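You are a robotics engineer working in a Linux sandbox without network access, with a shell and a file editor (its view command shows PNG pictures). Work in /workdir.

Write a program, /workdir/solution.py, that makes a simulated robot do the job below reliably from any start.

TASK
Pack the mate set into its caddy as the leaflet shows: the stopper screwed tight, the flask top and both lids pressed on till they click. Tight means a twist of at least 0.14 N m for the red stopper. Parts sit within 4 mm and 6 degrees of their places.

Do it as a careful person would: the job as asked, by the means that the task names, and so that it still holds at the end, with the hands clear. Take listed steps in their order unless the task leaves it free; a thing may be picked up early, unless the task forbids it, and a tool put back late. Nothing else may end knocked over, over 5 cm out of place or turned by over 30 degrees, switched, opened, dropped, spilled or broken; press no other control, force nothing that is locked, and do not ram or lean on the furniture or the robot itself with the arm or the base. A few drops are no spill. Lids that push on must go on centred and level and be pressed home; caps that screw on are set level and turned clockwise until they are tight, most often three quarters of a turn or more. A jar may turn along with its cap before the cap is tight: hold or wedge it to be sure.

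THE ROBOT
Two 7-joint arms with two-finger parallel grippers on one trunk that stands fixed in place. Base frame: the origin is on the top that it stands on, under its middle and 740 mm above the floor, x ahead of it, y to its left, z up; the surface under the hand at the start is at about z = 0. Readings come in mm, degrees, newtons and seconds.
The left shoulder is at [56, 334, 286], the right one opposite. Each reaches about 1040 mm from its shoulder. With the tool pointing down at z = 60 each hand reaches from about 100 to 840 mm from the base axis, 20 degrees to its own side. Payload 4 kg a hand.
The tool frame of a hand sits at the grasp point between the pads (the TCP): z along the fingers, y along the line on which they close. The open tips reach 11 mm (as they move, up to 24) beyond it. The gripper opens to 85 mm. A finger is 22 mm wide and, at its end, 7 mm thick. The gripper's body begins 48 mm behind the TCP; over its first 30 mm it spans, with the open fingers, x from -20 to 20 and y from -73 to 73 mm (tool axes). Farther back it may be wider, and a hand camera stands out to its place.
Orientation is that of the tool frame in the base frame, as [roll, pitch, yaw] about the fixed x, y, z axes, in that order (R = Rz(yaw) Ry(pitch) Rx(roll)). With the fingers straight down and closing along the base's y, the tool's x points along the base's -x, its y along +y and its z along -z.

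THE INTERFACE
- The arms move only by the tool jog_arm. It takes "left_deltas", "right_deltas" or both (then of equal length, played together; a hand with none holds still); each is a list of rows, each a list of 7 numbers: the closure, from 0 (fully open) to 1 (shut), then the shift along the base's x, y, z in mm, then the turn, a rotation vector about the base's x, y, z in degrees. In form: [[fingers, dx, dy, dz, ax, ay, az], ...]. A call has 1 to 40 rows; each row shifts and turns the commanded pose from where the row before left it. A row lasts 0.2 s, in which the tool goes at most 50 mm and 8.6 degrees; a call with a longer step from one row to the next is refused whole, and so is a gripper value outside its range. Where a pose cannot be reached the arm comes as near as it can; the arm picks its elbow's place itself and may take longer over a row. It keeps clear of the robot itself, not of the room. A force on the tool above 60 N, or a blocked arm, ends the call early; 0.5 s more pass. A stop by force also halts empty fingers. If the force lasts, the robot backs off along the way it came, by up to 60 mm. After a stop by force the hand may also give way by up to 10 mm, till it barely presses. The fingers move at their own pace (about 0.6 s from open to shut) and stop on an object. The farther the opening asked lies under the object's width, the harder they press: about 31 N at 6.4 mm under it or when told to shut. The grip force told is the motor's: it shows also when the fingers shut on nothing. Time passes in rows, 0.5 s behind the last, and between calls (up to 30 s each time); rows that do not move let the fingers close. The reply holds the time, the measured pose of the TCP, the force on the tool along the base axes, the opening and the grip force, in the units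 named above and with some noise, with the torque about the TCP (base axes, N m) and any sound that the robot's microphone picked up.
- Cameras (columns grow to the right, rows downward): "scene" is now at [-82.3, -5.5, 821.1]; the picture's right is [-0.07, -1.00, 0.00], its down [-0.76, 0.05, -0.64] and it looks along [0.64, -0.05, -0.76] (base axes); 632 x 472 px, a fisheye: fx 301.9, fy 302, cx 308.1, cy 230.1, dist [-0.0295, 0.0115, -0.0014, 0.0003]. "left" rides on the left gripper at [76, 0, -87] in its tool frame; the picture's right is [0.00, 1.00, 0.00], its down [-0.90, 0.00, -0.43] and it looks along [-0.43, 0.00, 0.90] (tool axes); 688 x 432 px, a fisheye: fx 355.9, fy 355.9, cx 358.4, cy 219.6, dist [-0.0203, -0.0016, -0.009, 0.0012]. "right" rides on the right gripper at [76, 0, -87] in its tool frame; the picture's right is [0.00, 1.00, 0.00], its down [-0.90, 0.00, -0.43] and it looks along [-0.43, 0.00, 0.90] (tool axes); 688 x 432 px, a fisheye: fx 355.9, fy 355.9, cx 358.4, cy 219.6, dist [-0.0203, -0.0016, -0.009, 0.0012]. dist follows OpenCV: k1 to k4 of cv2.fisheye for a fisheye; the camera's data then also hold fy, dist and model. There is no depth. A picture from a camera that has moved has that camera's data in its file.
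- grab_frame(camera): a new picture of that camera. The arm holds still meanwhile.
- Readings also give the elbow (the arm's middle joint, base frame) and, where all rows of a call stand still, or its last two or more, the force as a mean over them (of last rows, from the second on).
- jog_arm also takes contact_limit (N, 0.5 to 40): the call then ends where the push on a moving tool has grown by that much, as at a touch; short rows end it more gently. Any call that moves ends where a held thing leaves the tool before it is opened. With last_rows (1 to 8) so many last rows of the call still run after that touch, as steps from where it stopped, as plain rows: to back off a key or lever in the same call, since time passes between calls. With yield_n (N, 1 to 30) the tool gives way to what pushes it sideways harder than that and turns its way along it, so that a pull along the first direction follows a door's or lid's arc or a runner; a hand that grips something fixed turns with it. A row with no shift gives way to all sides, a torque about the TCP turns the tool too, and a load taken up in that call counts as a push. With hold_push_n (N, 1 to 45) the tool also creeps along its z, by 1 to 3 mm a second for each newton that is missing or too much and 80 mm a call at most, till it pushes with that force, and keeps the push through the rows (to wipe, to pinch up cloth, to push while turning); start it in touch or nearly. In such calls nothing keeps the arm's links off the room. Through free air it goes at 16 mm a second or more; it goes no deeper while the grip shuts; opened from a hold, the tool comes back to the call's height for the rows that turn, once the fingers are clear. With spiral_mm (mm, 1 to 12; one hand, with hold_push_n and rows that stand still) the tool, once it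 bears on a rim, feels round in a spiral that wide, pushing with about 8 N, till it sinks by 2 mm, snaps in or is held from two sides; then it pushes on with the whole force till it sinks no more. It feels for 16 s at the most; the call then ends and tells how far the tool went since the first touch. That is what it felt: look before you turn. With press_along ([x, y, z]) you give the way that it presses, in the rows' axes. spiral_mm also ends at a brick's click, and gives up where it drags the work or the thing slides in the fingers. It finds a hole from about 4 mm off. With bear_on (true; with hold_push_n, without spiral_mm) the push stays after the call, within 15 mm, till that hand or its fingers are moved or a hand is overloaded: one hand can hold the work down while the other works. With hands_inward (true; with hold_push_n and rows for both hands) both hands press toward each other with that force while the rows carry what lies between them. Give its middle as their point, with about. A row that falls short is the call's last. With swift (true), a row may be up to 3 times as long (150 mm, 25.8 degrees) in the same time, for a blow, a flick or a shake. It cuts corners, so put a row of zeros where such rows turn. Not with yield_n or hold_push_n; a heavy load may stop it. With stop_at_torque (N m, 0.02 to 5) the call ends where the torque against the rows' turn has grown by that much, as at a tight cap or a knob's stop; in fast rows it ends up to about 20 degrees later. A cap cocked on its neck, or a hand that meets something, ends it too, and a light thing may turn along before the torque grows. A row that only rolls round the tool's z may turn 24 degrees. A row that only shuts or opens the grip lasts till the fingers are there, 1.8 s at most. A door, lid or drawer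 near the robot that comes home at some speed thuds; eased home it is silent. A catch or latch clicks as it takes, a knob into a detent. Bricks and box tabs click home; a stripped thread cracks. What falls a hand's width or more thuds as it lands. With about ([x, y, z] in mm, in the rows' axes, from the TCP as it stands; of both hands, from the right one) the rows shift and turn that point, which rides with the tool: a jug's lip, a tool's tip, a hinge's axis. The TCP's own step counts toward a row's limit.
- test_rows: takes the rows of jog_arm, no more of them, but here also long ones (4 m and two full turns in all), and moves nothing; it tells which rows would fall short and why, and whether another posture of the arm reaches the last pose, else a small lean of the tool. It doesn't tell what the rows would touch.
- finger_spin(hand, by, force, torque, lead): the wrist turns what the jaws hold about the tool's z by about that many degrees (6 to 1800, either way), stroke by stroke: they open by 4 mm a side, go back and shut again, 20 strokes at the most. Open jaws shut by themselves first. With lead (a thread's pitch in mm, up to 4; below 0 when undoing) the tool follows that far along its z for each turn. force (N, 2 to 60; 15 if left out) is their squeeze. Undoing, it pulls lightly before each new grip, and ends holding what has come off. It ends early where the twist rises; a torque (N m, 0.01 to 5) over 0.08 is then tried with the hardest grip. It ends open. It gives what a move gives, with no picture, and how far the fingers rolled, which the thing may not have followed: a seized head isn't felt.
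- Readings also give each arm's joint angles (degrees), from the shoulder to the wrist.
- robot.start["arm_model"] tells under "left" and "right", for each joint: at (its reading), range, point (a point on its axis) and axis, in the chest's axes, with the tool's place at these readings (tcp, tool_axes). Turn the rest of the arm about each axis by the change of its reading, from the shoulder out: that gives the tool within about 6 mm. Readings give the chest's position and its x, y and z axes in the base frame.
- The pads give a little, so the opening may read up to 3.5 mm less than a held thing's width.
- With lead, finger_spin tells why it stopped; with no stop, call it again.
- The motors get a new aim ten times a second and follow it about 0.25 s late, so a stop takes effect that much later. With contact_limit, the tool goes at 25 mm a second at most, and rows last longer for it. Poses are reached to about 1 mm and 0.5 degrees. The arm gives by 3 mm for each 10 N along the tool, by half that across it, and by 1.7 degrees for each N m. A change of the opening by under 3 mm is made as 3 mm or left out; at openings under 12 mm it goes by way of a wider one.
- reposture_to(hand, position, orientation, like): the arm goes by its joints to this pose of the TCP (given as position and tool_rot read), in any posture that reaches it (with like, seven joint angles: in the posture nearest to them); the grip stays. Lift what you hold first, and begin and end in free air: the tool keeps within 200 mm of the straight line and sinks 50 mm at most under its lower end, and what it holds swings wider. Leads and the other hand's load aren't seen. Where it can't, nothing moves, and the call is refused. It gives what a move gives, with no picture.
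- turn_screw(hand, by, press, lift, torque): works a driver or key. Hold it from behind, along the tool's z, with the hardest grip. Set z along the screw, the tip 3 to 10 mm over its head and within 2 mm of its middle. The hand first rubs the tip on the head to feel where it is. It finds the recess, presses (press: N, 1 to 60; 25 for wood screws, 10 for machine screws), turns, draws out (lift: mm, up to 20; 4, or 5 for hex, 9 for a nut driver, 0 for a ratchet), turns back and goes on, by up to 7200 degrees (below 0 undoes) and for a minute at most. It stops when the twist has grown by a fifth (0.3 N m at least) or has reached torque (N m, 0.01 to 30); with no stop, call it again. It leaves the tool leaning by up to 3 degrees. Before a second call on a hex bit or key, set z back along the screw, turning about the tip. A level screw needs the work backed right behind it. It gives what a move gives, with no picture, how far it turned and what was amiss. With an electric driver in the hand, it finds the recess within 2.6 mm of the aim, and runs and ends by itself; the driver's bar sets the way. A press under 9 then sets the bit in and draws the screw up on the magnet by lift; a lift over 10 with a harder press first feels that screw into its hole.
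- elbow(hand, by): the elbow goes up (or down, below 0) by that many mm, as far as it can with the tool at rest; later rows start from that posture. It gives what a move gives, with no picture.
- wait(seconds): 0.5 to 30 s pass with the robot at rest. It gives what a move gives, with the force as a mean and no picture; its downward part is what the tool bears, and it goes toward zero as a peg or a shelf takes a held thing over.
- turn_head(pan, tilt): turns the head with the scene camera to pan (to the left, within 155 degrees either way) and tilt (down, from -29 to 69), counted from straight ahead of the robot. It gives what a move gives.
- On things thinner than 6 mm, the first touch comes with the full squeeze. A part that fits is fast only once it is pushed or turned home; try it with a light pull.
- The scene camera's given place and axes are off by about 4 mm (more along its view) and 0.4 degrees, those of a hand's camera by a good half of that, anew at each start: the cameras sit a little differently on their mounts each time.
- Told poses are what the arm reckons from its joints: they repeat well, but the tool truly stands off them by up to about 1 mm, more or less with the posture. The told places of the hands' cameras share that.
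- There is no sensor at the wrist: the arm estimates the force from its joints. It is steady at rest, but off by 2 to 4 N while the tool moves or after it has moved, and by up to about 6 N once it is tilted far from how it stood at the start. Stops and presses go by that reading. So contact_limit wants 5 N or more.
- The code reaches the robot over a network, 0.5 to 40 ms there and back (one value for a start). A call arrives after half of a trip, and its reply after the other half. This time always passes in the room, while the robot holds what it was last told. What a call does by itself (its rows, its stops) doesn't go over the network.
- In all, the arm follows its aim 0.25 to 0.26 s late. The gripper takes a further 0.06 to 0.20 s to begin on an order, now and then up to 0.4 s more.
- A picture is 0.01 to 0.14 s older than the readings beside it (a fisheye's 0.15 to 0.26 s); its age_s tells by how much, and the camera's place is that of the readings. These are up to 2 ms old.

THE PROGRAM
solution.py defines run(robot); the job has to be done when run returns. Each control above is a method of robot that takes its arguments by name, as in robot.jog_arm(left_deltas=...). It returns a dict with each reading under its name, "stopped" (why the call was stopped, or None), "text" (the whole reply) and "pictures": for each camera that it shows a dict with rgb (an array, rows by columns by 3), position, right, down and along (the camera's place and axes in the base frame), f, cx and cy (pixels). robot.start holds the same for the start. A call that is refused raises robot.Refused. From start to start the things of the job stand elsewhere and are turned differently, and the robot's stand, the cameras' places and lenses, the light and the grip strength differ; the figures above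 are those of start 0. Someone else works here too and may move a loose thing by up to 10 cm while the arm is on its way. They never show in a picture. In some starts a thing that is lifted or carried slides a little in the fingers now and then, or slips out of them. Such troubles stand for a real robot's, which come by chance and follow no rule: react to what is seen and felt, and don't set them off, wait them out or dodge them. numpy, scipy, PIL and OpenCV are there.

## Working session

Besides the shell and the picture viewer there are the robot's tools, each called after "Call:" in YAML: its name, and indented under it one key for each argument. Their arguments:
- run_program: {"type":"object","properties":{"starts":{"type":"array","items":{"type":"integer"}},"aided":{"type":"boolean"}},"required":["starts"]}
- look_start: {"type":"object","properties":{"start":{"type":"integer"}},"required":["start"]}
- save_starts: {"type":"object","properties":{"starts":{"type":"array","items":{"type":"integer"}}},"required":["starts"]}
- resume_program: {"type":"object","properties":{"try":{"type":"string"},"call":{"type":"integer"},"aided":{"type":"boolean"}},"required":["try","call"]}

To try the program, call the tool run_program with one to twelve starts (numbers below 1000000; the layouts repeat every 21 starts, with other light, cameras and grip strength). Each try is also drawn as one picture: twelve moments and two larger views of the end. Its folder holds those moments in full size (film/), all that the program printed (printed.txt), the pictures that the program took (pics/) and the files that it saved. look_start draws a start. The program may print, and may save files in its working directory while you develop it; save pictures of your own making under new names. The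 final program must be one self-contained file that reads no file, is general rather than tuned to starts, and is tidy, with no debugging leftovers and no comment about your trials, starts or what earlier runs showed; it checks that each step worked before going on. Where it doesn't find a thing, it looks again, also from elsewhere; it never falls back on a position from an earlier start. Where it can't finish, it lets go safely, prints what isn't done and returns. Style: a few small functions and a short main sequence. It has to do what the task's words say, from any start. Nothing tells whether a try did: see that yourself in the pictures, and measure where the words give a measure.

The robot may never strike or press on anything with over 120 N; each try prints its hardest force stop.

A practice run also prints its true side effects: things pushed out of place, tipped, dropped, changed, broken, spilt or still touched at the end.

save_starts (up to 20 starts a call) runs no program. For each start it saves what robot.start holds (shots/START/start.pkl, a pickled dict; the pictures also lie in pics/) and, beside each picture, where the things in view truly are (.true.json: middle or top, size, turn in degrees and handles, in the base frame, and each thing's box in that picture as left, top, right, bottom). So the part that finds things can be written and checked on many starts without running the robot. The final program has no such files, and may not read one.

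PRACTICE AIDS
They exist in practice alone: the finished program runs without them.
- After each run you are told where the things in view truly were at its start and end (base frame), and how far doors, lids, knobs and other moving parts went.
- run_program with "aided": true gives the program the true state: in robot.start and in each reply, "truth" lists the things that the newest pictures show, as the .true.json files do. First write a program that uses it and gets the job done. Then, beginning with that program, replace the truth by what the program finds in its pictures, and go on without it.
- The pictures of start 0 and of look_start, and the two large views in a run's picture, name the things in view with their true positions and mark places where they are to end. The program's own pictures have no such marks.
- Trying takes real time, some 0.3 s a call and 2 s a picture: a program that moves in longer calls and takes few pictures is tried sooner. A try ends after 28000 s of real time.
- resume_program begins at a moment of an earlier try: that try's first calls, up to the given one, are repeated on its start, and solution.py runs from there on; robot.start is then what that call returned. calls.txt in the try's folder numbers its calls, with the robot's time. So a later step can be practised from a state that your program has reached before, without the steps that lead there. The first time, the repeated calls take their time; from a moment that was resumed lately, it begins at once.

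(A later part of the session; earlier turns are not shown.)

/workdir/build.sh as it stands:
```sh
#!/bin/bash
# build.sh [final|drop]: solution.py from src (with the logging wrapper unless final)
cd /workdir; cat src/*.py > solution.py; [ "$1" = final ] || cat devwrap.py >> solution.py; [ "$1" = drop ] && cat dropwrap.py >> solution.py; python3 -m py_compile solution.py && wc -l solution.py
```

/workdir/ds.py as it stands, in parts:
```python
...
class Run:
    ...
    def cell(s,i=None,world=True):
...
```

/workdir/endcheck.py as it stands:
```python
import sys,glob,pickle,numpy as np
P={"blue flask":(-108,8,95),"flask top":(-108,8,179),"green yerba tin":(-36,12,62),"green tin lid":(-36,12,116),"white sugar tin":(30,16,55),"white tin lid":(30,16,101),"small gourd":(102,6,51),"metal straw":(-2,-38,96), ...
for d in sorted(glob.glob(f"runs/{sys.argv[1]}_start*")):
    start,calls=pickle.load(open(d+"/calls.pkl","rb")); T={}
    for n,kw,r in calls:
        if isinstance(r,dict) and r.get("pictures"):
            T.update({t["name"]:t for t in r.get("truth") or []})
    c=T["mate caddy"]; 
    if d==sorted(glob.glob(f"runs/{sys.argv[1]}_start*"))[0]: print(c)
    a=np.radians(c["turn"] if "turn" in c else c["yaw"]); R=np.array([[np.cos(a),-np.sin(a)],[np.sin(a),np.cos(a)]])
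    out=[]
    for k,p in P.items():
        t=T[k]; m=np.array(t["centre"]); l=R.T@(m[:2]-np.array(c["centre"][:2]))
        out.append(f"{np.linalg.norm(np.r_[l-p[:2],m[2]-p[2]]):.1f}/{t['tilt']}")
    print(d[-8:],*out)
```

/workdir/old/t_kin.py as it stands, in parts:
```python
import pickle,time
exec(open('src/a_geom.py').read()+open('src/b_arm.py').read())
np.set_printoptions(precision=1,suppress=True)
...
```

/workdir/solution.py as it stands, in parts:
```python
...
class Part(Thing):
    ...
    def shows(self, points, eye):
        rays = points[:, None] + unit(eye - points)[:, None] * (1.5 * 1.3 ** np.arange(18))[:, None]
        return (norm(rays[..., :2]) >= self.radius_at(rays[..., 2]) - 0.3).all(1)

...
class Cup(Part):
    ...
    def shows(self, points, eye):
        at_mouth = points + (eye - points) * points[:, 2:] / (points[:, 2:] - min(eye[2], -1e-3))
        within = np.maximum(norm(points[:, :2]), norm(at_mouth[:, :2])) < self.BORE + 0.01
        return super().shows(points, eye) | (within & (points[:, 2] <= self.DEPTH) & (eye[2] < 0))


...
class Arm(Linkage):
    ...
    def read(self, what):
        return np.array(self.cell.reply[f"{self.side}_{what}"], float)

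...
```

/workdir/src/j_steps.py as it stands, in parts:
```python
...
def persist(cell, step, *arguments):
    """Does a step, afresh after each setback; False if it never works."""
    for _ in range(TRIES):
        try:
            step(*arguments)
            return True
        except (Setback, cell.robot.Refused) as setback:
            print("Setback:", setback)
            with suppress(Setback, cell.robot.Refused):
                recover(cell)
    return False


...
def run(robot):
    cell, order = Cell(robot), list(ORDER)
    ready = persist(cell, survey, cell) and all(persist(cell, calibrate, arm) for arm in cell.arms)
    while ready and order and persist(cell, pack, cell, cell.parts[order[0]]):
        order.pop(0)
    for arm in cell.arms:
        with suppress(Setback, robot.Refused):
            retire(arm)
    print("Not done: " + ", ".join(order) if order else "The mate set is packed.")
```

```bash
cd /workdir && cat src/g_motion.py src/h_cell.py
```

```text
# ---------------------------------------------------------------- moving an arm

POLE = [rod((0, 0, 0), (0, 0, 130), 50), rod((-15, 0, 100), (-40, 0, 760), 40), rod((-70, 0, 740), (-70, 0, 880), 80),
        Solid(pose((-300, 0, 450)), (280, 10, 450))]
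REST = np.array([-60.0, -5, 0, 100, 0, 75])
LIMB_MARGIN, TRAVEL_MARGIN, LEAST_BEND = 12.0, 20.0, 14.0


class Setback(Exception):
    """A step didn't work, and may be tried afresh."""


def approach(heading, lean, roll, back):
    """Tool poses that point at the origin from so far back, leaning from upright towards a heading."""
    return turn(2, heading) @ turn(1, lean + 180) @ turn(2, roll) @ pose(-np.multiply.outer(back, UP))


def leg(a, b):
    """Postures close together from one to another."""
    return np.linspace(a, b, 3 + int(np.abs(b - a).sum() / 3))


class Arm(Linkage):
    def __init__(self, cell, side):
        super().__init__(cell.robot.start, side)
        self.cell, self.side, self.mount, self.balance = cell, side, CAMERA, Balance()
        self.closure, self.load, self.grip, self.gripped, self.chances = 0.0, None, None, 0.0, 0

    def read(self, what):
        return np.array(self.cell.reply[f"{self.side}_{what}"], float)

    @property
    def joints(self):
        return self.read("joint angles")

    @property
    def at(self):
        return pose(self.read("position"), Rotation.from_euler("xyz", self.read("tool_rot"), degrees=True).as_matrix())

    @property
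    def other(self):
        return next(arm for arm in self.cell.arms if arm is not self)

    def solids(self, joints=None):
        elbow, wrist, tool = self.frames(self.joints if joints is None else joints)
        return [rod(self.shoulder * (1, 1, 0), self.shoulder, 5, 55), rod(self.shoulder, elbow, 5, 70),
                rod(elbow, wrist, 5, 60), rod(wrist, apply(tool, [(0, 0, -150)])[0], 5, 45),
                Solid(tool @ pose((0, 0, -45)), (18, 68, 58), 5), Solid(tool @ pose((60, 0, -125)), (32, 44, 40), 8)]

    def balls(self):
        centres, radii, _ = self.limb_balls(self.joints)
        hand, column = hand_balls(self.read("width")), np.linspace(self.shoulder * (1, 1, 0), self.shoulder, 6)
        return np.c_[np.r_[centres, column, apply(self.at, hand[:, :3])], np.r_[radii, [48] * 6, hand[:, 3]]]

    def limb_room(self, joints, solids):
        centres, radii, _ = self.limb_balls(joints)
        room = np.minimum(clearance(centres[..., 1:, :], radii[1:], solids),
                          clearance(centres[..., 12:, :], radii[12:], self.solids()[:1]))
        return np.minimum(room - LIMB_MARGIN, (centres[..., 0] + 260).min(-1))

    def hand_room(self, tools, balls, solids, table=0.0):
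        return clearance(apply(tools, balls[:, :3]), balls[:, 3], solids + self.solids()[:1], table)

    def obstacles(self, *without):
        return self.cell.solids(*without) + POLE + self.other.solids()

    def room(self, joints):
        """The free air round the arm in each posture, and round its load even if that slides."""
        balls, solids, tools = hand_balls(self.read("width")), self.obstacles(), self.frames(joints)[2]
        room = np.minimum(self.limb_room(joints, solids) + LIMB_MARGIN / 2, self.hand_room(tools, balls, solids, BOARD))
        for holding in (tools, shifted(tools, -UP * 30)) if self.load else ():
            room = np.minimum(room, self.hand_room(holding, self.load.balls(self.grip), solids, BOARD))
        return room

    def postures(self, paths, solids):
        """For each path of tool poses, the handiest posture at each of its poses, and a cost (inf: none)."""
        joints = self.solve(paths[:, None], TWISTS[:, None])
        slack, bent = self.slack(joints).min(-1), joints[..., 5].min(-1)
        smooth = np.abs(np.diff(joints, axis=-2, prepend=joints[..., :1, :])).max((-1, -2)) < 45
        usable = (slack > 6) & smooth & (bent > LEAST_BEND)
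        room = np.full(slack.shape, -1.0)
        room[usable] = self.limb_room(joints[usable], solids).min(-1)
        effort = np.abs(joints[..., 0, :] - self.joints) @ (1, 1, 1, 1, 0.7, 0.7, 0.7)
        cost = (effort / 250 + np.abs(TWISTS) / 100 + shortfall(slack, 25) / 12 + shortfall(room, 35) / 15
                + shortfall(bent, 30) / 10 + shortfall(100, joints[..., 0, 0]) / 25)
        cost = np.where(room > 0, cost, np.inf)
        best = np.arange(len(paths)), cost.argmin(1)
        return joints[best], cost[best]

    def flaws(self, joints, ends):
        """A cost for each posture on a way between two ends: for passing close to things, and for tilting the load."""
        joints = np.r_[ends, joints]
        tools, room = self.frames(joints)[2], self.room(joints)
        from_ends = norm(tools[:, None, :3, 3] - tools[:2, :3, 3])
        wanted = np.minimum(TRAVEL_MARGIN, (room[:2] - 1.5 + 0.15 * from_ends).min(1))
        tilts = angle((tools @ self.grip)[:, :3, 2], UP) if self.load else 0 * room
        oddness = np.c_[-joints[:, 1], -joints[:, 5], tools[:, 2, 3] / 10]
        usual = (oddness <= np.maximum((35, -LEAST_BEND, 60), oddness[:2].max(0) + 3)).all(1)
        cost = shortfall(room, wanted) + shortfall(tilts[:2].max() + 30, tilts) / 10
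        return np.where(usual & (room >= np.minimum(wanted - 3, 8)), cost, np.inf)[2:]

    def overhead(self, ends):
        """Postures that hold the tool at various heights over the line between two ends."""
        plain = np.linspace(*ends, 5)
        tools = self.frames(plain)[2]
        chord = pose(np.linspace(tools[0, :3, 3], tools[-1, :3, 3], 5), tools[:, :3, :3])
        lifts = np.multiply.outer([0, 25, 50, 80, 120, 170, 230, 300], UP)
        found = self.solve(shifted(np.r_[tools, chord[1:-1]][:, None], lifts), np.r_[plain, plain[1:-1]][:, 2:3])
        return found[self.slack(found) > 3]

    def explore(self, ends):
        """The postures of some way between two ends, found by growing a tree of free moves from each."""
        def grow(tree, target):
            branch = min(tree, key=lambda branch: norm(branch[-1] - target))
            line = leg(branch[-1], target)
            free = np.isfinite(np.r_[self.flaws(line, ends), np.inf]).argmin()
            if free == len(line) or free > 5:
                tree.append(branch + [line[-1 if free == len(line) else free - 3]])
            return free == len(line)

        dice, trees = np.random.default_rng(0), [[[end]] for end in ends]
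        for _ in range(400):
            joints = trees[0][int(len(trees[0]) * dice.random() ** 0.5)][-1]
            stirs = dice.normal(0, 1, (20, 7)) * (70, 70, 70, 12, 12, 25, 15) * dice.uniform(0.3, 1.3)
            targets = self.solve(self.frames(joints)[2] @ nudge(stirs), joints[2] * 0.8 + stirs[:, 6])
            targets = targets[self.slack(targets) > 3]
            targets = targets[np.isfinite(self.flaws(targets, ends))]
            if len(targets):
                novelty = cKDTree([branch[-1] for branch in trees[0]]).query(targets)[0]
                grow(trees[0], targets[novelty.clip(0, 60).argmax()])
            if grow(trees[1], trees[0][-1][-1]):
                return np.array(trees[0][-1] + trees[1][-1][:-1])
            trees.reverse()
        return ends

    def shortest(self, ends, stops):
        """The shortest way between two ends, by some of the stops, that runs well clear; None if none is found."""
        stops, checked = np.r_[ends, stops], set()
        spans, flaws = stops[:, None] - stops, self.flaws(stops, ends)
        efforts = 1.5 + np.abs(spans).max(-1) / 18 + (norm(spans) / 90) ** 2
        costs = efforts + np.maximum.outer(flaws, flaws)
        for _ in range(200):
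            totals, onward = dijkstra(np.where(np.isfinite(costs), costs, 0), indices=1, return_predecessors=True)
            if not np.isfinite(totals[0]):
                break
            way = [0]
            while way[-1] != 1:
                way.append(onward[way[-1]])
            fresh = set(zip(way, way[1:])) - checked
            if not fresh:
                return stops[way]
            checked |= fresh
            for a, b in fresh:
                costs[a, b] = costs[b, a] = efforts[a, b] + self.flaws(leg(stops[a], stops[b]), ends).max()
        return None

    def route(self, goal):
        ends = np.array([self.joints, goal])
        way = self.shortest(ends, self.overhead(ends))
        return self.shortest(ends, self.explore(ends)) if way is None else way

    def hop(self, joints, tool):
        """Goes to a nearby posture by the joints or, where the robot won't, by rows along the same curve."""
        try:
            self.do("reposture_to", hand=self.side, position=tool[:3, 3].tolist(), like=joints.tolist(),
                    orientation=Rotation.from_matrix(tool[:3, :3]).as_euler("xyz", degrees=True).tolist())
        except self.cell.robot.Refused:
            curve = np.r_[[self.at], self.frames(np.linspace(self.joints, joints, 36)[1:-1])[2], [tool]]
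            self.jog([step_between(a, b) for a, b in zip(curve, curve[1:])] + [np.zeros(6)])
        if self.cell.reply["stopped"] or norm((self.at - tool)[:3, 3]) > 15 or np.abs(self.joints - joints).max() > 45:
            raise Setback(f"the {self.side} arm didn't get where it was sent")

    def travel(self, goal, tool=None):
        """Goes to a posture; False if there is no way."""
        way = self.route(goal)
        if way is None:
            return False
        stops = np.vstack([np.linspace(a, b, 2 + int(np.abs(b - a).max() / (50 if self.load else 70)))[1:]
                           for a, b in zip(way, way[1:])])
        for stop in stops[:-1]:
            self.hop(stop, self.frames(stop)[2])
        self.hop(goal, self.frames(goal)[2] if tool is None else tool)
        return True

    def go(self, paths, costs, keep_off=()):
        """Goes to the start of the best of these paths, and tells which it is."""
        usable = np.flatnonzero(np.isfinite(costs))
        joints, effort = self.postures(paths[usable], self.obstacles() + list(keep_off))
        total = costs[usable] + effort
        total[np.isfinite(total)] += np.where(self.room(joints[np.isfinite(total), 0]) < 3, np.inf, 0)
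        for _ in range(min(3, len(total))):
            best = total.argmin()
            if np.isfinite(total[best]) and self.travel(joints[best, 0], paths[usable[best], 0]):
                return usable[best]
            total += 4 * np.exp(-np.nan_to_num(norm(joints[:, 0] - joints[best, 0])) / 80)
            total[best] = np.inf
        raise Setback(f"the {self.side} arm finds no way")

    def park(self):
        if np.abs(self.joints[:6] - REST).max() > 12:
            self.travel(np.r_[REST, np.clip(self.joints[6], -150, 150)])

    def do(self, control, **arguments):
        reply = self.cell.reply = getattr(self.cell.robot, control)(**arguments)
        self.cell.snapped |= "snap" in str(reply.get("heard"))
        if self.load and self.read("width") < self.gripped / 2:
            part, self.load = self.load, None
            part.place, part.lost = self.at @ self.grip, True
            raise Setback(f"the {part.name} slipped out of the fingers")
        return reply

    def jog(self, rows, **options):
        rows = [[self.closure, *map(float, row)] for row in rows]
        return self.do("jog_arm", **{f"{self.side}_deltas": rows}, **options)

    def slide(self, goal, step=20.0, **options):
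        """Moves the tool straight to a pose."""
        whole = step_between(self.at, goal)
        count = int(min(38, 1 + max(norm(whole[:3]) / step, norm(whole[3:]) / 5)))
        return self.jog([whole / count] * count + [np.zeros(6)], **options)

    def feel(self, shift, force=8, step=4):
        """Moves the tool slowly until it touches; True if it did."""
        count = min(40, 1 + int(norm(shift) / step))
        return bool(self.jog([np.r_[shift / count, 0, 0, 0]] * count, contact_limit=force)["stopped"])

    def fingers(self, width):
        self.closure = float(np.clip(1 - width / OPEN, 0, 1))
        return self.jog([np.zeros(6)] * 3)

    def look(self):
        self.do("wait", seconds=0.5)
        picture, self.cell.last = self.cell.robot.grab_frame(camera=self.side)["pictures"][self.side], self
        axes = Rotation.from_matrix(np.c_[picture["right"], picture["down"], picture["along"]]).as_matrix()
        tool = pose(self.read("position"), axes @ CAMERA[:3, :3].T)
        view = View(picture, tool @ self.mount, self.cell.robot_balls(), tool)
        view.gains = self.balance.gains(view, FLOOR_PLAN[self.cell.region()][::9])
        return view

    def look_at(self, target, distance, prefer, *without):
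        """Looks at a point from a free spot about so far off; prefer gives a cost for camera poses."""
        heading, lean, roll, extra = grid(range(0, 360, 45), (3, 20, 35, 50), range(0, 360, 60), (0, 50, 120))
        tools = pose(target) @ approach(heading, lean, roll, distance + extra)
        cameras = tools @ self.mount
        sights = target + unit(cameras[:, None, :3, 3] - target) * np.arange(25, distance + 80, 12)[:, None]
        room = self.hand_room(tools, hand_balls(self.read("width")), self.obstacles(), BOARD)
        hidden = shortfall(clearance(sights, 0, self.obstacles(*without)), 15)
        costs = extra / 70 + lean / 40 + hidden / 5 + prefer(cameras)
        self.go(tools[:, None], np.where(room > TRAVEL_MARGIN, costs, np.inf))
        return self.look()


# ---------------------------------------------------------------- knowing where things are

PRESENT, LIKELY, FOUND, CONVINCING = 0.45, 0.33, 0.45, 0.22
LOOK_ALIKES = (("leaflet",), ("caddy",), ("stopper",), ("green lid",), ("flask",), ("green tin",), ("gourd",),
               ("white lid", "white tin", "flask top"), ("brush",), ("straw",))
Seat = namedtuple("Seat", "host place entry onward", defaults=[0, 0])
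Sighting = namedtuple("Sighting", "score place middle")
Measure = namedtuple("Measure", "merit place correction")
FIT_INTO = {"stopper": ("flask", 161, 4), "flask top": ("flask", 141, 42),
            "green lid": ("green tin", 91, 9), "white lid": ("white tin", 76, 9)}


class Missing(Setback):
    """A thing isn't where it was thought to be, and has to be looked for."""

    def __init__(self, thing):
        super().__init__(f"the {thing.name} isn't where it was")
        thing.lost, thing.missed = True, (*thing.missed, thing.middle)


class Cell:
    """The robot, and all that it knows about its table."""

    def __init__(self, robot):
        self.robot, self.reply, self.last = robot, robot.start, None
        self.arms = [Arm(self, "left"), Arm(self, "right")]
        self.caddy, self.leaflet, self.cloth = Caddy(), Leaflet(), Cloth()
        self.parts = {part.name: part for part in make_parts()}
        self.clutter, self.table, self.bare = [Solid(pose(), (2000, 2000, 270))], None, None
        self.tried, self.spares, self.snapped, self.screwed = Counter(), {}, False, 0.0

    def things(self, *without):
        without += tuple(arm.load for arm in self.arms)
        return [thing for thing in (self.cloth, self.leaflet, self.caddy, *self.parts.values())
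                if thing.place is not None and not thing.lost and thing not in without]

    def solids(self, *without):
        return self.clutter + [solid for thing in self.things(*without) for solid in thing.solids()]

    def robot_balls(self):
        return np.vstack([np.linspace((0, 0, 40, 52), (-35, 0, 640, 40), 14)] + [arm.balls() for arm in self.arms])

    def region(self, brim=0):
        """The cells of the floor plan within the arms' reach that lie on the table, or so far beyond its edge."""
        reached = np.min([norm(FLOOR_PLAN - arm.shoulder) for arm in self.arms], 0) < 1100
        return (self.table.distance(FLOOR_PLAN) < brim) & reached

    def around(self, thing, reach):
        return self.region(60 * thing.thin) & (norm((FLOOR_PLAN - thing.middle)[..., :2]) < reach)

    def settle(self, thing, place):
        """Takes a new place for a thing; what is packed goes along with the caddy."""
        for part in self.parts.values():
            if thing is self.caddy and part.packed:
                part.place = place @ np.linalg.inv(thing.place) @ part.place
        thing.place, thing.lost = place, False


def seat_of(cell, part):
    """What takes a part, the pose in which it comes to rest there, and how far above that it goes in."""
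    if part.name in Caddy.POCKETS:
        return Seat(cell.caddy, cell.caddy.place @ pose((*Caddy.POCKETS[part.name][:2], 12)), 34)
    host, height, entry = FIT_INTO[part.name]
    return Seat(cell.parts[host], cell.parts[host].place @ pose(UP * height), entry)


def measure_caddy(cell, views, host=None, hiding=()):
    """Measures the caddy, which is about where it was, and a part in it, as far as they show."""
    caddy, solids = cell.caddy, cell.solids(cell.caddy) + list(hiding)
    showing = [view for view in views if view.sees(apply(caddy.place, caddy.outline(None)[0]), solids).mean() > 0.12]
    if showing:
        place, share, _ = fit(caddy, caddy.place, showing, (3, 3, 1.5, 0.1, 0.1, 1.5), solids)
        if share < PRESENT:
            raise Missing(caddy)
        cell.settle(caddy, place)
    if isinstance(host, Part):
        give = (1, 1, 0.7, 0.7, 0.7, 0) if showing else (2.5, 2.5, 1, 0.5, 0.5, 0)
        place, share, _ = fit(host, host.place, views, give, cell.solids(host) + list(hiding))
        host.place = place if share > PRESENT else host.place


def in_seat(cell, part):
    offset = np.linalg.inv(seat_of(cell, part).place) @ part.place
    x, y, z = apply(offset, [UP * part.height / 2])[0] - UP * part.height / 2
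    return angle(offset[:3, 2], UP) < (2.8 if part.thin else 5.5) and np.hypot(x, y) < 3.3 and z < 4


def seen_at_seat(cell, part, views):
    """Whether the views show a part at its seat, if only askew; where it sits well, it counts as packed."""
    part.packed = False
    if norm((part.place - seat_of(cell, part).place)[:2, 3]) > 25:
        return False
    measure_caddy(cell, views)
    seat, solids = seat_of(cell, part).place, cell.solids(part)
    leans = [np.eye(4), *turn(2, np.arange(0, 360 * part.thin, 45)) @ turn(1, 3)]
    fits = [fit(part, seat @ lean, views, (1.5, 1.5, 2, 3, 3, 0), solids) for lean in leans]
    place, share, _ = max(fits, key=lambda found: found[1])
    for view in views:
        view.mask([])
    if share < PRESENT or evidence(part, place[None], views)[0] < LIKELY:
        return False
    part.place = place
    part.packed = in_seat(cell, part)
    return True


def spots_over(region):
    return FLOOR_PLAN[::6, ::6][region[::6, ::6]] + UP * 30


def sweep(cell, spots, depth, views):
    """Adds views from above till each of the spots has been in sight about so many times."""
    kernel = np.exp(-(norm(spots[:, None] - spots) / 220) ** 2)
    kernel /= kernel.sum(1).max(initial=1)
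    hope = np.ones(len(spots))

    def need():
        sights = np.zeros(len(spots))
        for view in views:
            view.mask([thing for thing in [cell.leaflet] if thing.place is not None])
            sights += view.look_up(0, view.project(spots))[1] * np.minimum(1, 500 / norm(view.local(spots))) ** 2
        return np.minimum(shortfall(sights, depth), 1) * hope

    def cost(cameras):
        x, y, z = np.moveaxis(apply(np.linalg.inv(cameras), spots), -1, 0)
        covered = ((np.abs(x) < 1.1 * z) & (np.abs(y + 0.22 * z) < 0.38 * z) & (z < 600)) @ wanted
        repeats = sum(shortfall(norm((cameras - view.place)[:, :3, 3]), 150) for view in views)
        return repeats / 75 - 3 * covered / (covered.max() + 1e-6)

    for arm in sorted((arm for arm in cell.arms if not arm.load), key=lambda arm: arm is not cell.last):
        own = norm(spots - arm.shoulder) < (np.inf if arm.other.load else norm(spots - arm.other.shoulder) + 60)
        for _ in range(8):
            wanted = need()
            worth = own * (kernel @ wanted)
            if not (worth > 0.22).any():
                break
            best = np.argmax(np.where(worth > 0.22, worth - norm(spots - arm.at[:3, 3]) / 1200, -9))
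            hope *= 1 - 0.5 * kernel[best] / kernel[best].max()
            arm.other.park()
            with suppress(Setback):
                views.append(arm.look_at(spots[best], 310, cost))


def sightings(thing, views, region, known):
    """Where a thing may be, with doubts about places in which it was missed."""
    places, scores = search(thing, views, region, known)
    middles = apply(places, [UP * thing.height / 2])
    scores *= 0.75 ** (norm(middles - np.reshape(thing.missed, (-1, 3))) < 35).sum(1)
    return [Sighting(*sighting) for sighting in zip(scores, places, middles[:, 0])]


def locate(cell, things, region, views):
    """Places things so that look-alikes score best together; gives the least score, and all likely spots."""
    def merit(choice):
        clashes = sum(norm(a.middle - b.middle) < 45 for a, b in combinations(choice, 2))
        return sum(sighting.score for sighting in choice) - clashes

    least, spots = 1.0, []
    for names in LOOK_ALIKES:
        group = [thing for thing in things if thing.name in names]
        known = [thing for thing in cell.things(*things) if not (thing.packed and cell.caddy in things)]
        found = [sightings(thing, views, region, known) for thing in group]
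        for thing, best, rivals in zip(group, max(product(*found), key=merit), found):
            cell.settle(thing, best.place)
            spots += [rival.middle for rival in rivals if rival.score > best.score - 0.12 and isinstance(thing, Part)]
            least, things = min(least, best.score), [other for other in things if other is not thing]
    return least, spots


def find(cell, things, region, views):
    """Locates things, and once more after further looks at where they may be; gives the least score."""
    least, spots = locate(cell, things, region, views)
    count = len(views)
    for spot in sorted(spots, key=lambda spot: spot[1] * np.sign(cell.last.shoulder[1]), reverse=True):
        sweep(cell, spot[None], 2.6, views)
    return locate(cell, things, region, views)[0] if len(views) > count else least


def find_anywhere(cell, things, views):
    """Looks all over the table, and finds on it the cloth and these things."""
    sweep(cell, spots_over(cell.region() & (cell.leaflet.solids()[1].distance(FLOOR_PLAN) > 0)), 2.0, views)
    cell.cloth, cell.spares = find_cloth(cell.table.distance(FLOOR_PLAN) < 0, views), {}
    find(cell, things, cell.region(), views)


def find_stand(cell):
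    """A box round the block in which the straw and the brush stand."""
    straw, brush = (cell.parts[name].place[:3, 3] * (1, 1, 0) for name in ("straw", "brush"))
    heading = np.degrees(np.arctan2(*(straw - brush)[1::-1]))
    return [Solid(pose((straw + brush) / 2) @ turn(2, heading), (52, 14, 38))] if norm(straw - brush) < 80 else []


def look_from_head(cell):
    cell.robot.turn_head(pan=0, tilt=58)
    cell.robot.wait(seconds=0.5)
    picture = cell.robot.grab_frame(camera="scene")["pictures"]["scene"]
    axes = np.c_[picture["right"], picture["down"], picture["along"]]
    view = View(picture, pose(picture["position"], axes), cell.robot_balls())
    view.gains = Balance().gains(view, FLOOR_PLAN[norm(FLOOR_PLAN - (330, 0, 0)) < 330][::9])
    return view


def survey(cell):
    """Finds the table, and on it the cloth, the leaflet, the caddy and every part."""
    for arm in cell.arms:
        arm.slide(shifted(arm.at, UP * shortfall(arm.at[2, 3], 325)), 30)
    for arm in cell.arms:
        arm.park()
    views = [look_from_head(cell)]
    cell.table = find_table(views[0])
    region = cell.region()
    sweep(cell, spots_over(region), 1.3, views)
    locate(cell, [cell.leaflet], region, views)
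    find_anywhere(cell, [cell.leaflet, cell.caddy, *cell.parts.values()], views)
    for view in views:
        view.mask(cell.things())
    cell.clutter, cell.bare = find_stand(cell), inset(paint_plan("table", region, 0, views) > 0.4)


def identify(cell, thing, views, mount_give=0.0):
    """Measures a thing in close views, at its last place or near it; gives the camera's correction."""
    def measured(guess):
        place, share, correction = fit(thing, guess, views, give, cell.solids(thing), mount_give=mount_give)
        return Measure(share * score(thing, place[None], views, tops)[0], place, correction)

    others, give = cell.things(thing), np.array([5, 5, 0.7, 0.1, 0.1, 3])
    tops, guesses = relief(others), [*search(thing, views, cell.around(thing, 140), others)[0][:3], thing.place]
    if isinstance(thing, Part):
        flip, give = pose(UP * thing.height) @ turn(1, 180), np.array([5, 5, 5, 10, 10, 10])
        guesses += [guess @ flip for guess in (guesses[0], thing.place)
                    if isinstance(thing, Cup) or 60 < angle(guess[:3, 2], UP) < 120]
    best = max(map(measured, guesses), key=lambda measure: measure.merit)
    for stir in np.random.default_rng(0).normal(0, 2.5, (6, 6)) * (give > 2):
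        other = measured(about(apply(best.place, [UP * thing.height / 2])[0], nudge(stir)) @ best.place)
        best = other if other.merit > 1.04 * best.merit else best
    if best.merit < CONVINCING:
        raise Missing(thing)
    cell.settle(thing, best.place)
    return best.correction


def find_again(cell, thing):
    """Looks for a lost thing near its last place; if it isn't there, for all loose things all over the table."""
    views, near = [], cell.around(thing, 260)
    for arm in cell.arms:
        if not arm.load:
            arm.fingers(OPEN)
    sweep(cell, spots_over(near), 2.0, views)
    if find(cell, [thing], near, views) < FOUND:
        thing.lost = True
        loose = [other for other in cell.things() if isinstance(other, Part) and not other.packed]
        find_anywhere(cell, [thing, *loose], views)
    cell.clutter = cell.clutter or find_stand(cell)


def look_round(arm, thing, count):
    """Close views of a thing, from different sides and with the hand turned different ways."""
    distance, views = 150 if thing is arm.cell.caddy else 70 + thing.height / 2, []

    def from_elsewhere(cameras):
        apart = [angle(cameras[:, :3, 3] - thing.middle, view.place[:3, 3] - thing.middle) for view in views]
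        turned = [angle(cameras[:, :3, 0], view.place[:3, 0]) for view in views]
        return shortfall(np.min(apart, 0), 40) / 6 + (count > 2) * shortfall(np.min(turned, 0), 80) / 20 if views else 0

    arm.other.park()
    arm.fingers(OPEN)
    for _ in range(count):
        views.append(arm.look_at(thing.middle, distance, from_elsewhere, thing))
    return views


def inspect(arm, part):
    """Measures a part from two sides, and gives the views."""
    for _ in range(2):
        target, views = part.middle, look_round(arm, part, 2)
        if seen_at_seat(arm.cell, part, views) and (part.packed or part.thin):
            break
        identify(arm.cell, part, views)
        part.packed = in_seat(arm.cell, part)
        if norm(part.middle - target) < 45:
            break
    return views


def calibrate(arm):
    """Learns how the hand's camera truly sits, from views of the caddy."""
    views = look_round(arm, arm.cell.caddy, 3)
    arm.mount = arm.mount @ identify(arm.cell, arm.cell.caddy, views, mount_give=(2, 2, 2, 0.3, 0.3, 0.3))
```

```bash
cd /workdir && cat src/i_plan.py
```

```text
# ---------------------------------------------------------------- choosing grasps

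SPINS, BACKING = turn(2, np.arange(0, 360, 15)), np.array([[0], [25], [50], [75]])
LEAST_EFFORT, EASY, AWKWARD, HOPELESS = 0.6, 7.5, 11.0, 40.0
Grasp = namedtuple("Grasp", "cost tool width kind play", defaults=[18])


def foot_in_sight(part, tool, width):
    """The share of a held part's foot ring that the hand's camera sees."""
    camera, hand, ring = tool @ CAMERA, hand_balls(width), circle(part.profile[0, 0], 5)[0]
    local = apply(np.linalg.inv(camera), ring)
    seen = part.shows(ring, camera[:3, 3]) & (np.abs(local[:, 1]) < 0.62 * local[:, 2])
    return np.mean(seen & unblocked(local, np.c_[apply(np.linalg.inv(CAMERA), hand[:, :3]), hand[:, 3]]))


def holds(part, bands, depths, leans):
    """Ways to shut the fingers across a part between pairs of heights, in its own frame."""
    for low, high in bands:
        width = 2 * part.radius_at((low + high) / 2 + 1)
        tip, hand = tip_reach(width), hand_balls(width + 2)
        heights = np.linspace(low + 5, high - 3, 3 + int((high - low) / 18))
        height, depth, lean, roll = grid(heights, depths, leans, (0, 180))
        tools = pose(np.outer(height, UP)) @ approach(0, lean, roll, tip - depth)
        line = apply(np.linalg.inv(tools), np.outer(np.linspace(low, high, 90), UP))
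        on_pads = (np.abs(line[..., 0]) < 10.5) & (np.abs(line[..., 2] - tip + 19) < 18.5)
        contact = on_pads.mean(1) * (high - low)
        deepest = np.where(on_pads, tip - line[..., 2], 0).max(1)
        gaps = part.gap(apply(tools, hand[:, :3])) - hand[:, 3]
        cost = 14 / (contact + 1) + shortfall(deepest, 12) / 5 + shortfall(gaps[:, hand[:, 2] < -45].min(1), 8) / 4
        usable = (contact > 6) & (deepest > width / 7) & (gaps.min(1) > 0.4) & ((lean > 0) | (roll == 0))
        for k in np.flatnonzero(usable):
            yield Grasp(cost[k], tools[k], width, (part.name, lean[k], roll[k])), height[k], lean[k]


def grasps(part, leans=(0, 12, 25, 37, 50, 62, 75, 88, 105, 125, 145)):
    """Ways to hold a part so that it can be carried and seated, the best first."""
    heaviness = np.sin(np.radians(max(angle(part.place[:3, 2], UP), 10))) * part.radius / 500
    found = [grasp._replace(cost=grasp.cost + lean / 35 + abs(height - part.height / 2) * heaviness
                            + (4 + 11 * part.thin) * shortfall(foot_in_sight(part, grasp.tool, grasp.width), 0.3))
             for grasp, height, lean in holds(part, part.bands, (-3, 0.5) * part.thin + (4, 10, 17), leans)]
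    return sorted(found, key=lambda grasp: grasp.cost)


def nips(part):
    """Ways to take a part only to drag it: by any straight stretch of it, end to end, or a lid by its wall."""
    sides = zip(part.profile, part.profile[1:])
    stretches = [(low, high) for (r0, low), (r1, high) in sides if abs(r1 - r0) < 1 and high - low > 9]
    found = [grasp for grasp, _, _ in holds(part, stretches, (3, 7, 11), (50, 70, 90, 110, 130, 150, 165, 180))]
    for roll in (90, 270) if part.height < OPEN - 20 else ():
        tool = approach(0, 90, roll, tip_reach(part.height) + part.profile[[0, -1], 0].min() - 16)
        found.append(Grasp(1.0, shifted(tool, UP * part.height / 2), part.height, (part.name, 90, roll)))
    for lean, roll in product((155, 180, 205), (0, 180)) if isinstance(part, Lid) else ():
        tool = shifted(approach(0, lean, roll, tip_reach(part.wall)), (0, part.radius - part.wall / 2, 5.5))
        found.append(Grasp(1.0, tool, part.wall, (part.name, lean, roll)))
    found = [grasp._replace(tool=turn(2, spin) @ grasp.tool, play=12) for grasp in found for spin in (0, 5, 10)]
    return sorted(found, key=lambda grasp: grasp.cost)


def room_cost(room):
    return np.where(room > 1, shortfall(room, 12) / 3, np.inf)


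def backed(tools, distance):
    return tools @ pose(-UP * distance)


def raised(tools, heights):
    return shifted(tools[:, None], np.outer(heights, UP))


def pick_paths(arm, part, grasp, solids, place=None):
    """Paths (before, at and over the part, where it is or in another place) for each way round it, and their costs."""
    place = part.place if place is None else place
    tools, table = place @ SPINS @ grasp.tool, np.clip(part.lowest(place), 0, BOARD) - 2 * part.thin
    opened = arm.hand_room(backed(tools[:, None], BACKING), hand_balls(grasp.width + grasp.play), solids, table)
    shut = arm.hand_room(raised(tools, (0, 25, 50)), hand_balls(grasp.width), solids, table)
    paths = np.stack([backed(tools, 75), tools, shifted(tools, UP * 50)], 1)
    return paths, room_cost(np.minimum(opened.min(1), shut.min(1)))


def put_paths(arm, part, grip, width, seat, solids):
    """Paths (over the seat, at it and away from it) for each way round it, and their costs."""
    tools = seat.place @ SPINS @ np.linalg.inv(grip)
    heights = seat.entry + np.arange(50, 250, 20)
    load = part.balls(np.eye(4))
    clear = clearance(apply(shifted(seat.place, np.outer(heights, UP)), load[:, :3]), load[:, 3], solids) > 45
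    over = heights[clear.argmax()]
    shut = arm.hand_room(raised(tools, np.linspace(0, over, 6)), hand_balls(width), solids, -2 * part.thin)
    opened = arm.hand_room(backed(tools[:, None], BACKING), hand_balls(width + 12), solids, -2 * part.thin)
    paths = np.stack([shifted(tools, UP * over), tools, backed(tools, 75)], 1)
    foot, eyes = apply(seat.place, [UP * (seat.entry + 15)])[0], (raised(tools, [seat.entry + 8]) @ CAMERA)[..., :3, 3]
    hidden = clearance(foot + (eyes - foot) * np.linspace(0.2, 1, 9)[:, None], 0, solids) < 0
    return paths, room_cost(np.minimum(opened.min(1), shut.min(1))) + 1.5 * hidden


def least_cost(arm, paths, costs, solids):
    usable = np.isfinite(costs)
    return (costs[usable] + arm.postures(paths[usable], solids)[1]).min() if usable.any() else np.inf


def put_cost(arm, part, grip, width, seat, solids):
    return least_cost(arm, *put_paths(arm, part, grip, width, seat, solids), solids) + seat.onward


def best_move(cell, part, seats, arms, ready, least):
    """The arm, grasp and seat by which a part is moved most easily, and the cost; None unless it is under least.

    Without seats, the part is only to be nipped and dragged.
    """
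    best, solids = None, cell.solids(part) + POLE
    onward = min((LEAST_EFFORT + seat.onward for seat in seats), default=0)
    around = {arm: solids + arm.other.solids(np.r_[REST, 0]) for arm in arms}
    for grasp, arm in product(grasps(part) if seats else nips(part), arms):
        cost = grasp.cost + 1.2 * cell.tried[arm, grasp.kind] + 0.8 * cell.tried[arm, part] + 1.8 * (ready is arm.other)
        if cost + LEAST_EFFORT + onward >= least:
            continue
        cost += least_cost(arm, *pick_paths(arm, part, grasp, around[arm]), around[arm])
        if not seats and cost < least:
            best, least = (arm, grasp, None), cost
        for seat in seats:
            if cost + LEAST_EFFORT + seat.onward < least:
                total = cost + put_cost(arm, part, np.linalg.inv(grasp.tool), grasp.width, seat, around[arm])
                best, least = ((arm, grasp, seat), total) if total < least else (best, least)
    return best, least


def spare_spots(cell, part, solids):
    """Spots on the bare table with room for a part, handy for an arm and for the caddy."""
    spots = FLOOR_PLAN[cell.bare > 25 + part.height / 3]
    spots = spots[clearance(spots[:, None] + UP * 30, part.height / 4, solids, -100) > 50]
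    reaches = np.array([norm(spots - arm.shoulder) for arm in cell.arms])
    ease = np.abs(reaches - 580).min(0) + norm(spots - cell.caddy.middle) / 2
    for _ in range(7):
        if np.isfinite(ease).any():
            spot = spots[ease.argmin()]
            ease[norm(spots - spot) < 130] = np.inf
            yield spot


def spare_poses(cell, part, spot, solids):
    """Poses in which a part may be let go at a spot: those from which it stands, and those in which it lies."""
    def tilted(heading, tilt):
        place = pose(spot) @ turn(2, heading) @ turn(1, tilt) @ pose(-UP * part.height / 2)
        return shifted(place, -UP * part.lowest(place))

    headings = [np.degrees(np.arctan2(*(arm.shoulder - spot)[1::-1])) for arm in cell.arms]
    if angle(part.place[:3, 2], UP) > 120:
        headings += [headings[0] - 90, headings[0] + 180, headings[1] + 90]
    headings = [heading for heading in headings
                if clearance(apply(pose(spot) @ turn(2, heading), [(120, 0, 60)]), 0, solids, -100) > 50]
    standing = [] if part.thin else [pose(spot)] + [tilted(heading, -tip) for heading in headings for tip in part.tips]
    return standing, [tilted(heading, part.fallen) for heading in headings]


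def spare_seats(cell, part):
    """The spare places that a part has not been in yet, each with the cost of going on from there to its seat."""
    def onward(place):
        least = AWKWARD
        for cost, arm, grasp in finishes:
            if cost + LEAST_EFFORT < least:
                least = min(least, cost + least_cost(arm, *pick_paths(arm, part, grasp, solids, place), solids))
        return least

    if not cell.spares.get(part):
        own, solids = seat_of(cell, part), cell.solids(part) + POLE
        finishes = [(grasp.cost + put_cost(arm, part, np.linalg.inv(grasp.tool), grasp.width, own, solids), arm, grasp)
                    for grasp, arm in product(grasps(part), cell.arms)]
        seats = []
        for spot in spare_spots(cell, part, solids):
            standing, lying = spare_poses(cell, part, spot, solids)
            costs = [onward(place) for place in standing[:1]] * len(standing) + [onward(place) for place in lying]
            seats += [Seat(None, place, 0, cost) for place, cost in zip(standing + lying, costs)]
        cell.spares[part] = sorted(seats, key=lambda seat: seat.onward)
    return cell.spares[part]


def unease(cell, part, spots):
    """How awkward a part is to get at in each of the spots: for want of room, or for being too near or too far."""
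    room = clearance(spots[:, None], 60, cell.solids(part) + POLE, -200)
    reaches = np.array([norm((spots - arm.shoulder)[:, :2]) for arm in cell.arms])
    return shortfall(room, 60) + shortfall(reaches.min(0), 300) + shortfall(560, reaches.min(0))


def plan_move(cell, part, arms, ready=None):
    """The best move to a part's seat or, where that is awkward, to a place from which it will be easier."""
    best, least = best_move(cell, part, [seat_of(cell, part)], arms, ready, HOPELESS)
    if least > EASY:
        detours = cell.tried["detour", part]
        dragging = AWKWARD + 3 * detours + shortfall(unease(cell, part, part.middle[None])[0], 250) / 25
        for seats, extra in ((spare_seats(cell, part), 0.5 * detours), ([], dragging)):
            other, cost = best_move(cell, part, seats, arms, ready, least - extra)
            best, least = (other, cost + extra) if other else (best, least)
    return best


def plan_drag(arm, part, grip):
    """The tool's poses between which a nipped part is best dragged; a short one may be lifted over its neighbours."""
    heading, length, lift = grid(range(0, 360, 15), (0, 40, 70, 100), (0, 60) if part.height < 60 else (0,))
    pulls, solids = turn(2, heading)[:, :3, 0] * length[:, None], arm.obstacles(part)
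    heights = 12 + np.outer(lift, (1, 1, 1, 1, 1, 1, 0))
    tools = shifted(arm.at, heights[..., None] * UP + pulls[:, None] * np.r_[np.linspace(0, 1, 6), 1][:, None])
    joints, ends = arm.solve(tools, arm.joints[2]), part.middle + pulls
    room = arm.hand_room(tools, np.r_[hand_balls(arm.read("width") + 12), part.balls(grip)], solids, -100)
    room = np.minimum(room, arm.limb_room(np.nan_to_num(joints), solids))
    usable = (room.min(1) > min(5, room[0, 0] - 1)) & (arm.slack(joints).min(1) > 2)
    risk = lift + 3 * shortfall(room[:, -1], 20) + 2 * shortfall(-arm.cell.table.distance(ends), 150)
    costs = unease(arm.cell, part, ends) + risk + 100 * (length == 0) - length / 10
    return tools[np.where(usable, costs, np.inf).argmin(), ::5]


def roll_paths(arm, part):
    """Paths on which the shut fingers come down on a lying part and roll it to more room, and their costs."""
    side, along, lean, roll = grid((-90, 90), (-0.3, 0, 0.3), (-40, -20, 0, 20, 40), (90, 270))
    heading = np.degrees(np.arctan2(*part.place[1::-1, 2]))
    ways = turn(2, heading + side)[:, :3, 0]
    tops = part.middle + np.outer(along * part.height, part.place[:3, 2]) + UP * (part.radius + 10) - 6 * ways
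    tools = shifted(approach(heading, lean, roll, tip_reach(0)), tops)
    paths = np.stack([shifted(tools, UP * 60), tools, shifted(tools, 45 * ways)], 1)
    room = arm.hand_room(paths, hand_balls(0), arm.cell.solids(part) + POLE).min(1)
    return paths, room_cost(room) + unease(arm.cell, part, part.middle + 40 * ways) / 4
```

```bash
cd /workdir && cp -r src old/src_043 && python3 - <<'EOF'
import re
p='src/a_geom.py'; s=open(p).read()
s='''"""Packs the mate set into its caddy, in the order that the leaflet shows.

Things are found by their paints and measured by fitting their outlines to the hand cameras' pictures. Each step is
checked by sight, feel or sound; after a setback the robot looks again and does the step afresh.
"""
'''+s
open(p,'w').write(s)
p='src/j_steps.py'; s=open(p).read()
s=s.replace("except (Setback, cell.robot.Refused) as setback:","except cell.setbacks as setback:")
s=s.replace("with suppress(Setback, cell.robot.Refused):","with suppress(*cell.setbacks):")
s=s.replace("with suppress(Setback, robot.Refused):","with suppress(*cell.setbacks):")
open(p,'w').write(s)
p='src/h_cell.py'; s=open(p).read()
old="        self.robot, self.reply, self.last = robot, robot.start, None\n"
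assert old in s
s=s.replace(old,old+"        self.setbacks = Setback, robot.Refused, ValueError, IndexError\n")
open(p,'w').write(s)
EOF
diff -r src old/src_043; ./build.sh; ./par.sh sim.py "3" "13"; ./build.sh final; awk 'length>120' solution.py; python3 -m pyflakes solution.py 2>&1 | head; grep -n "open(\|pickle\|truth\|print(" solution.py
```

```text
diff -r src/a_geom.py old/src_043/a_geom.py
1,5d0
< """Packs the mate set into its caddy, in the order that the leaflet shows.
< 
< Things are found by their paints and measured by fitting their outlines to the hand cameras' pictures. Each step is
< checked by sight, feel or sound; after a setback the robot looks again and does the step afresh.
< """
diff -r src/h_cell.py old/src_043/h_cell.py
28d27
<         self.setbacks = Setback, robot.Refused, ValueError, IndexError
diff -r src/j_steps.py old/src_043/j_steps.py
346c346
<         except cell.setbacks as setback:
---
>         except (Setback, cell.robot.Refused) as setback:
348c348
<             with suppress(*cell.setbacks):
---
>             with suppress(Setback, cell.robot.Refused):
368c368
<         with suppress(*cell.setbacks):
---
>         with suppress(Setback, robot.Refused):
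2006 solution.py
== 3
The mate set is packed.
clock 989 real 45 cpu 42 calls 544 pics 93 MB 138
== 13
The mate set is packed.
clock 903 real 36 cpu 33 calls 513 pics 90 MB 137
1924 solution.py
python3.13: No module named pyflakes
1901:            print("Setback:", setback)
1924:    print("Not done: " + ", ".join(order) if order else "The mate set is packed.")
```

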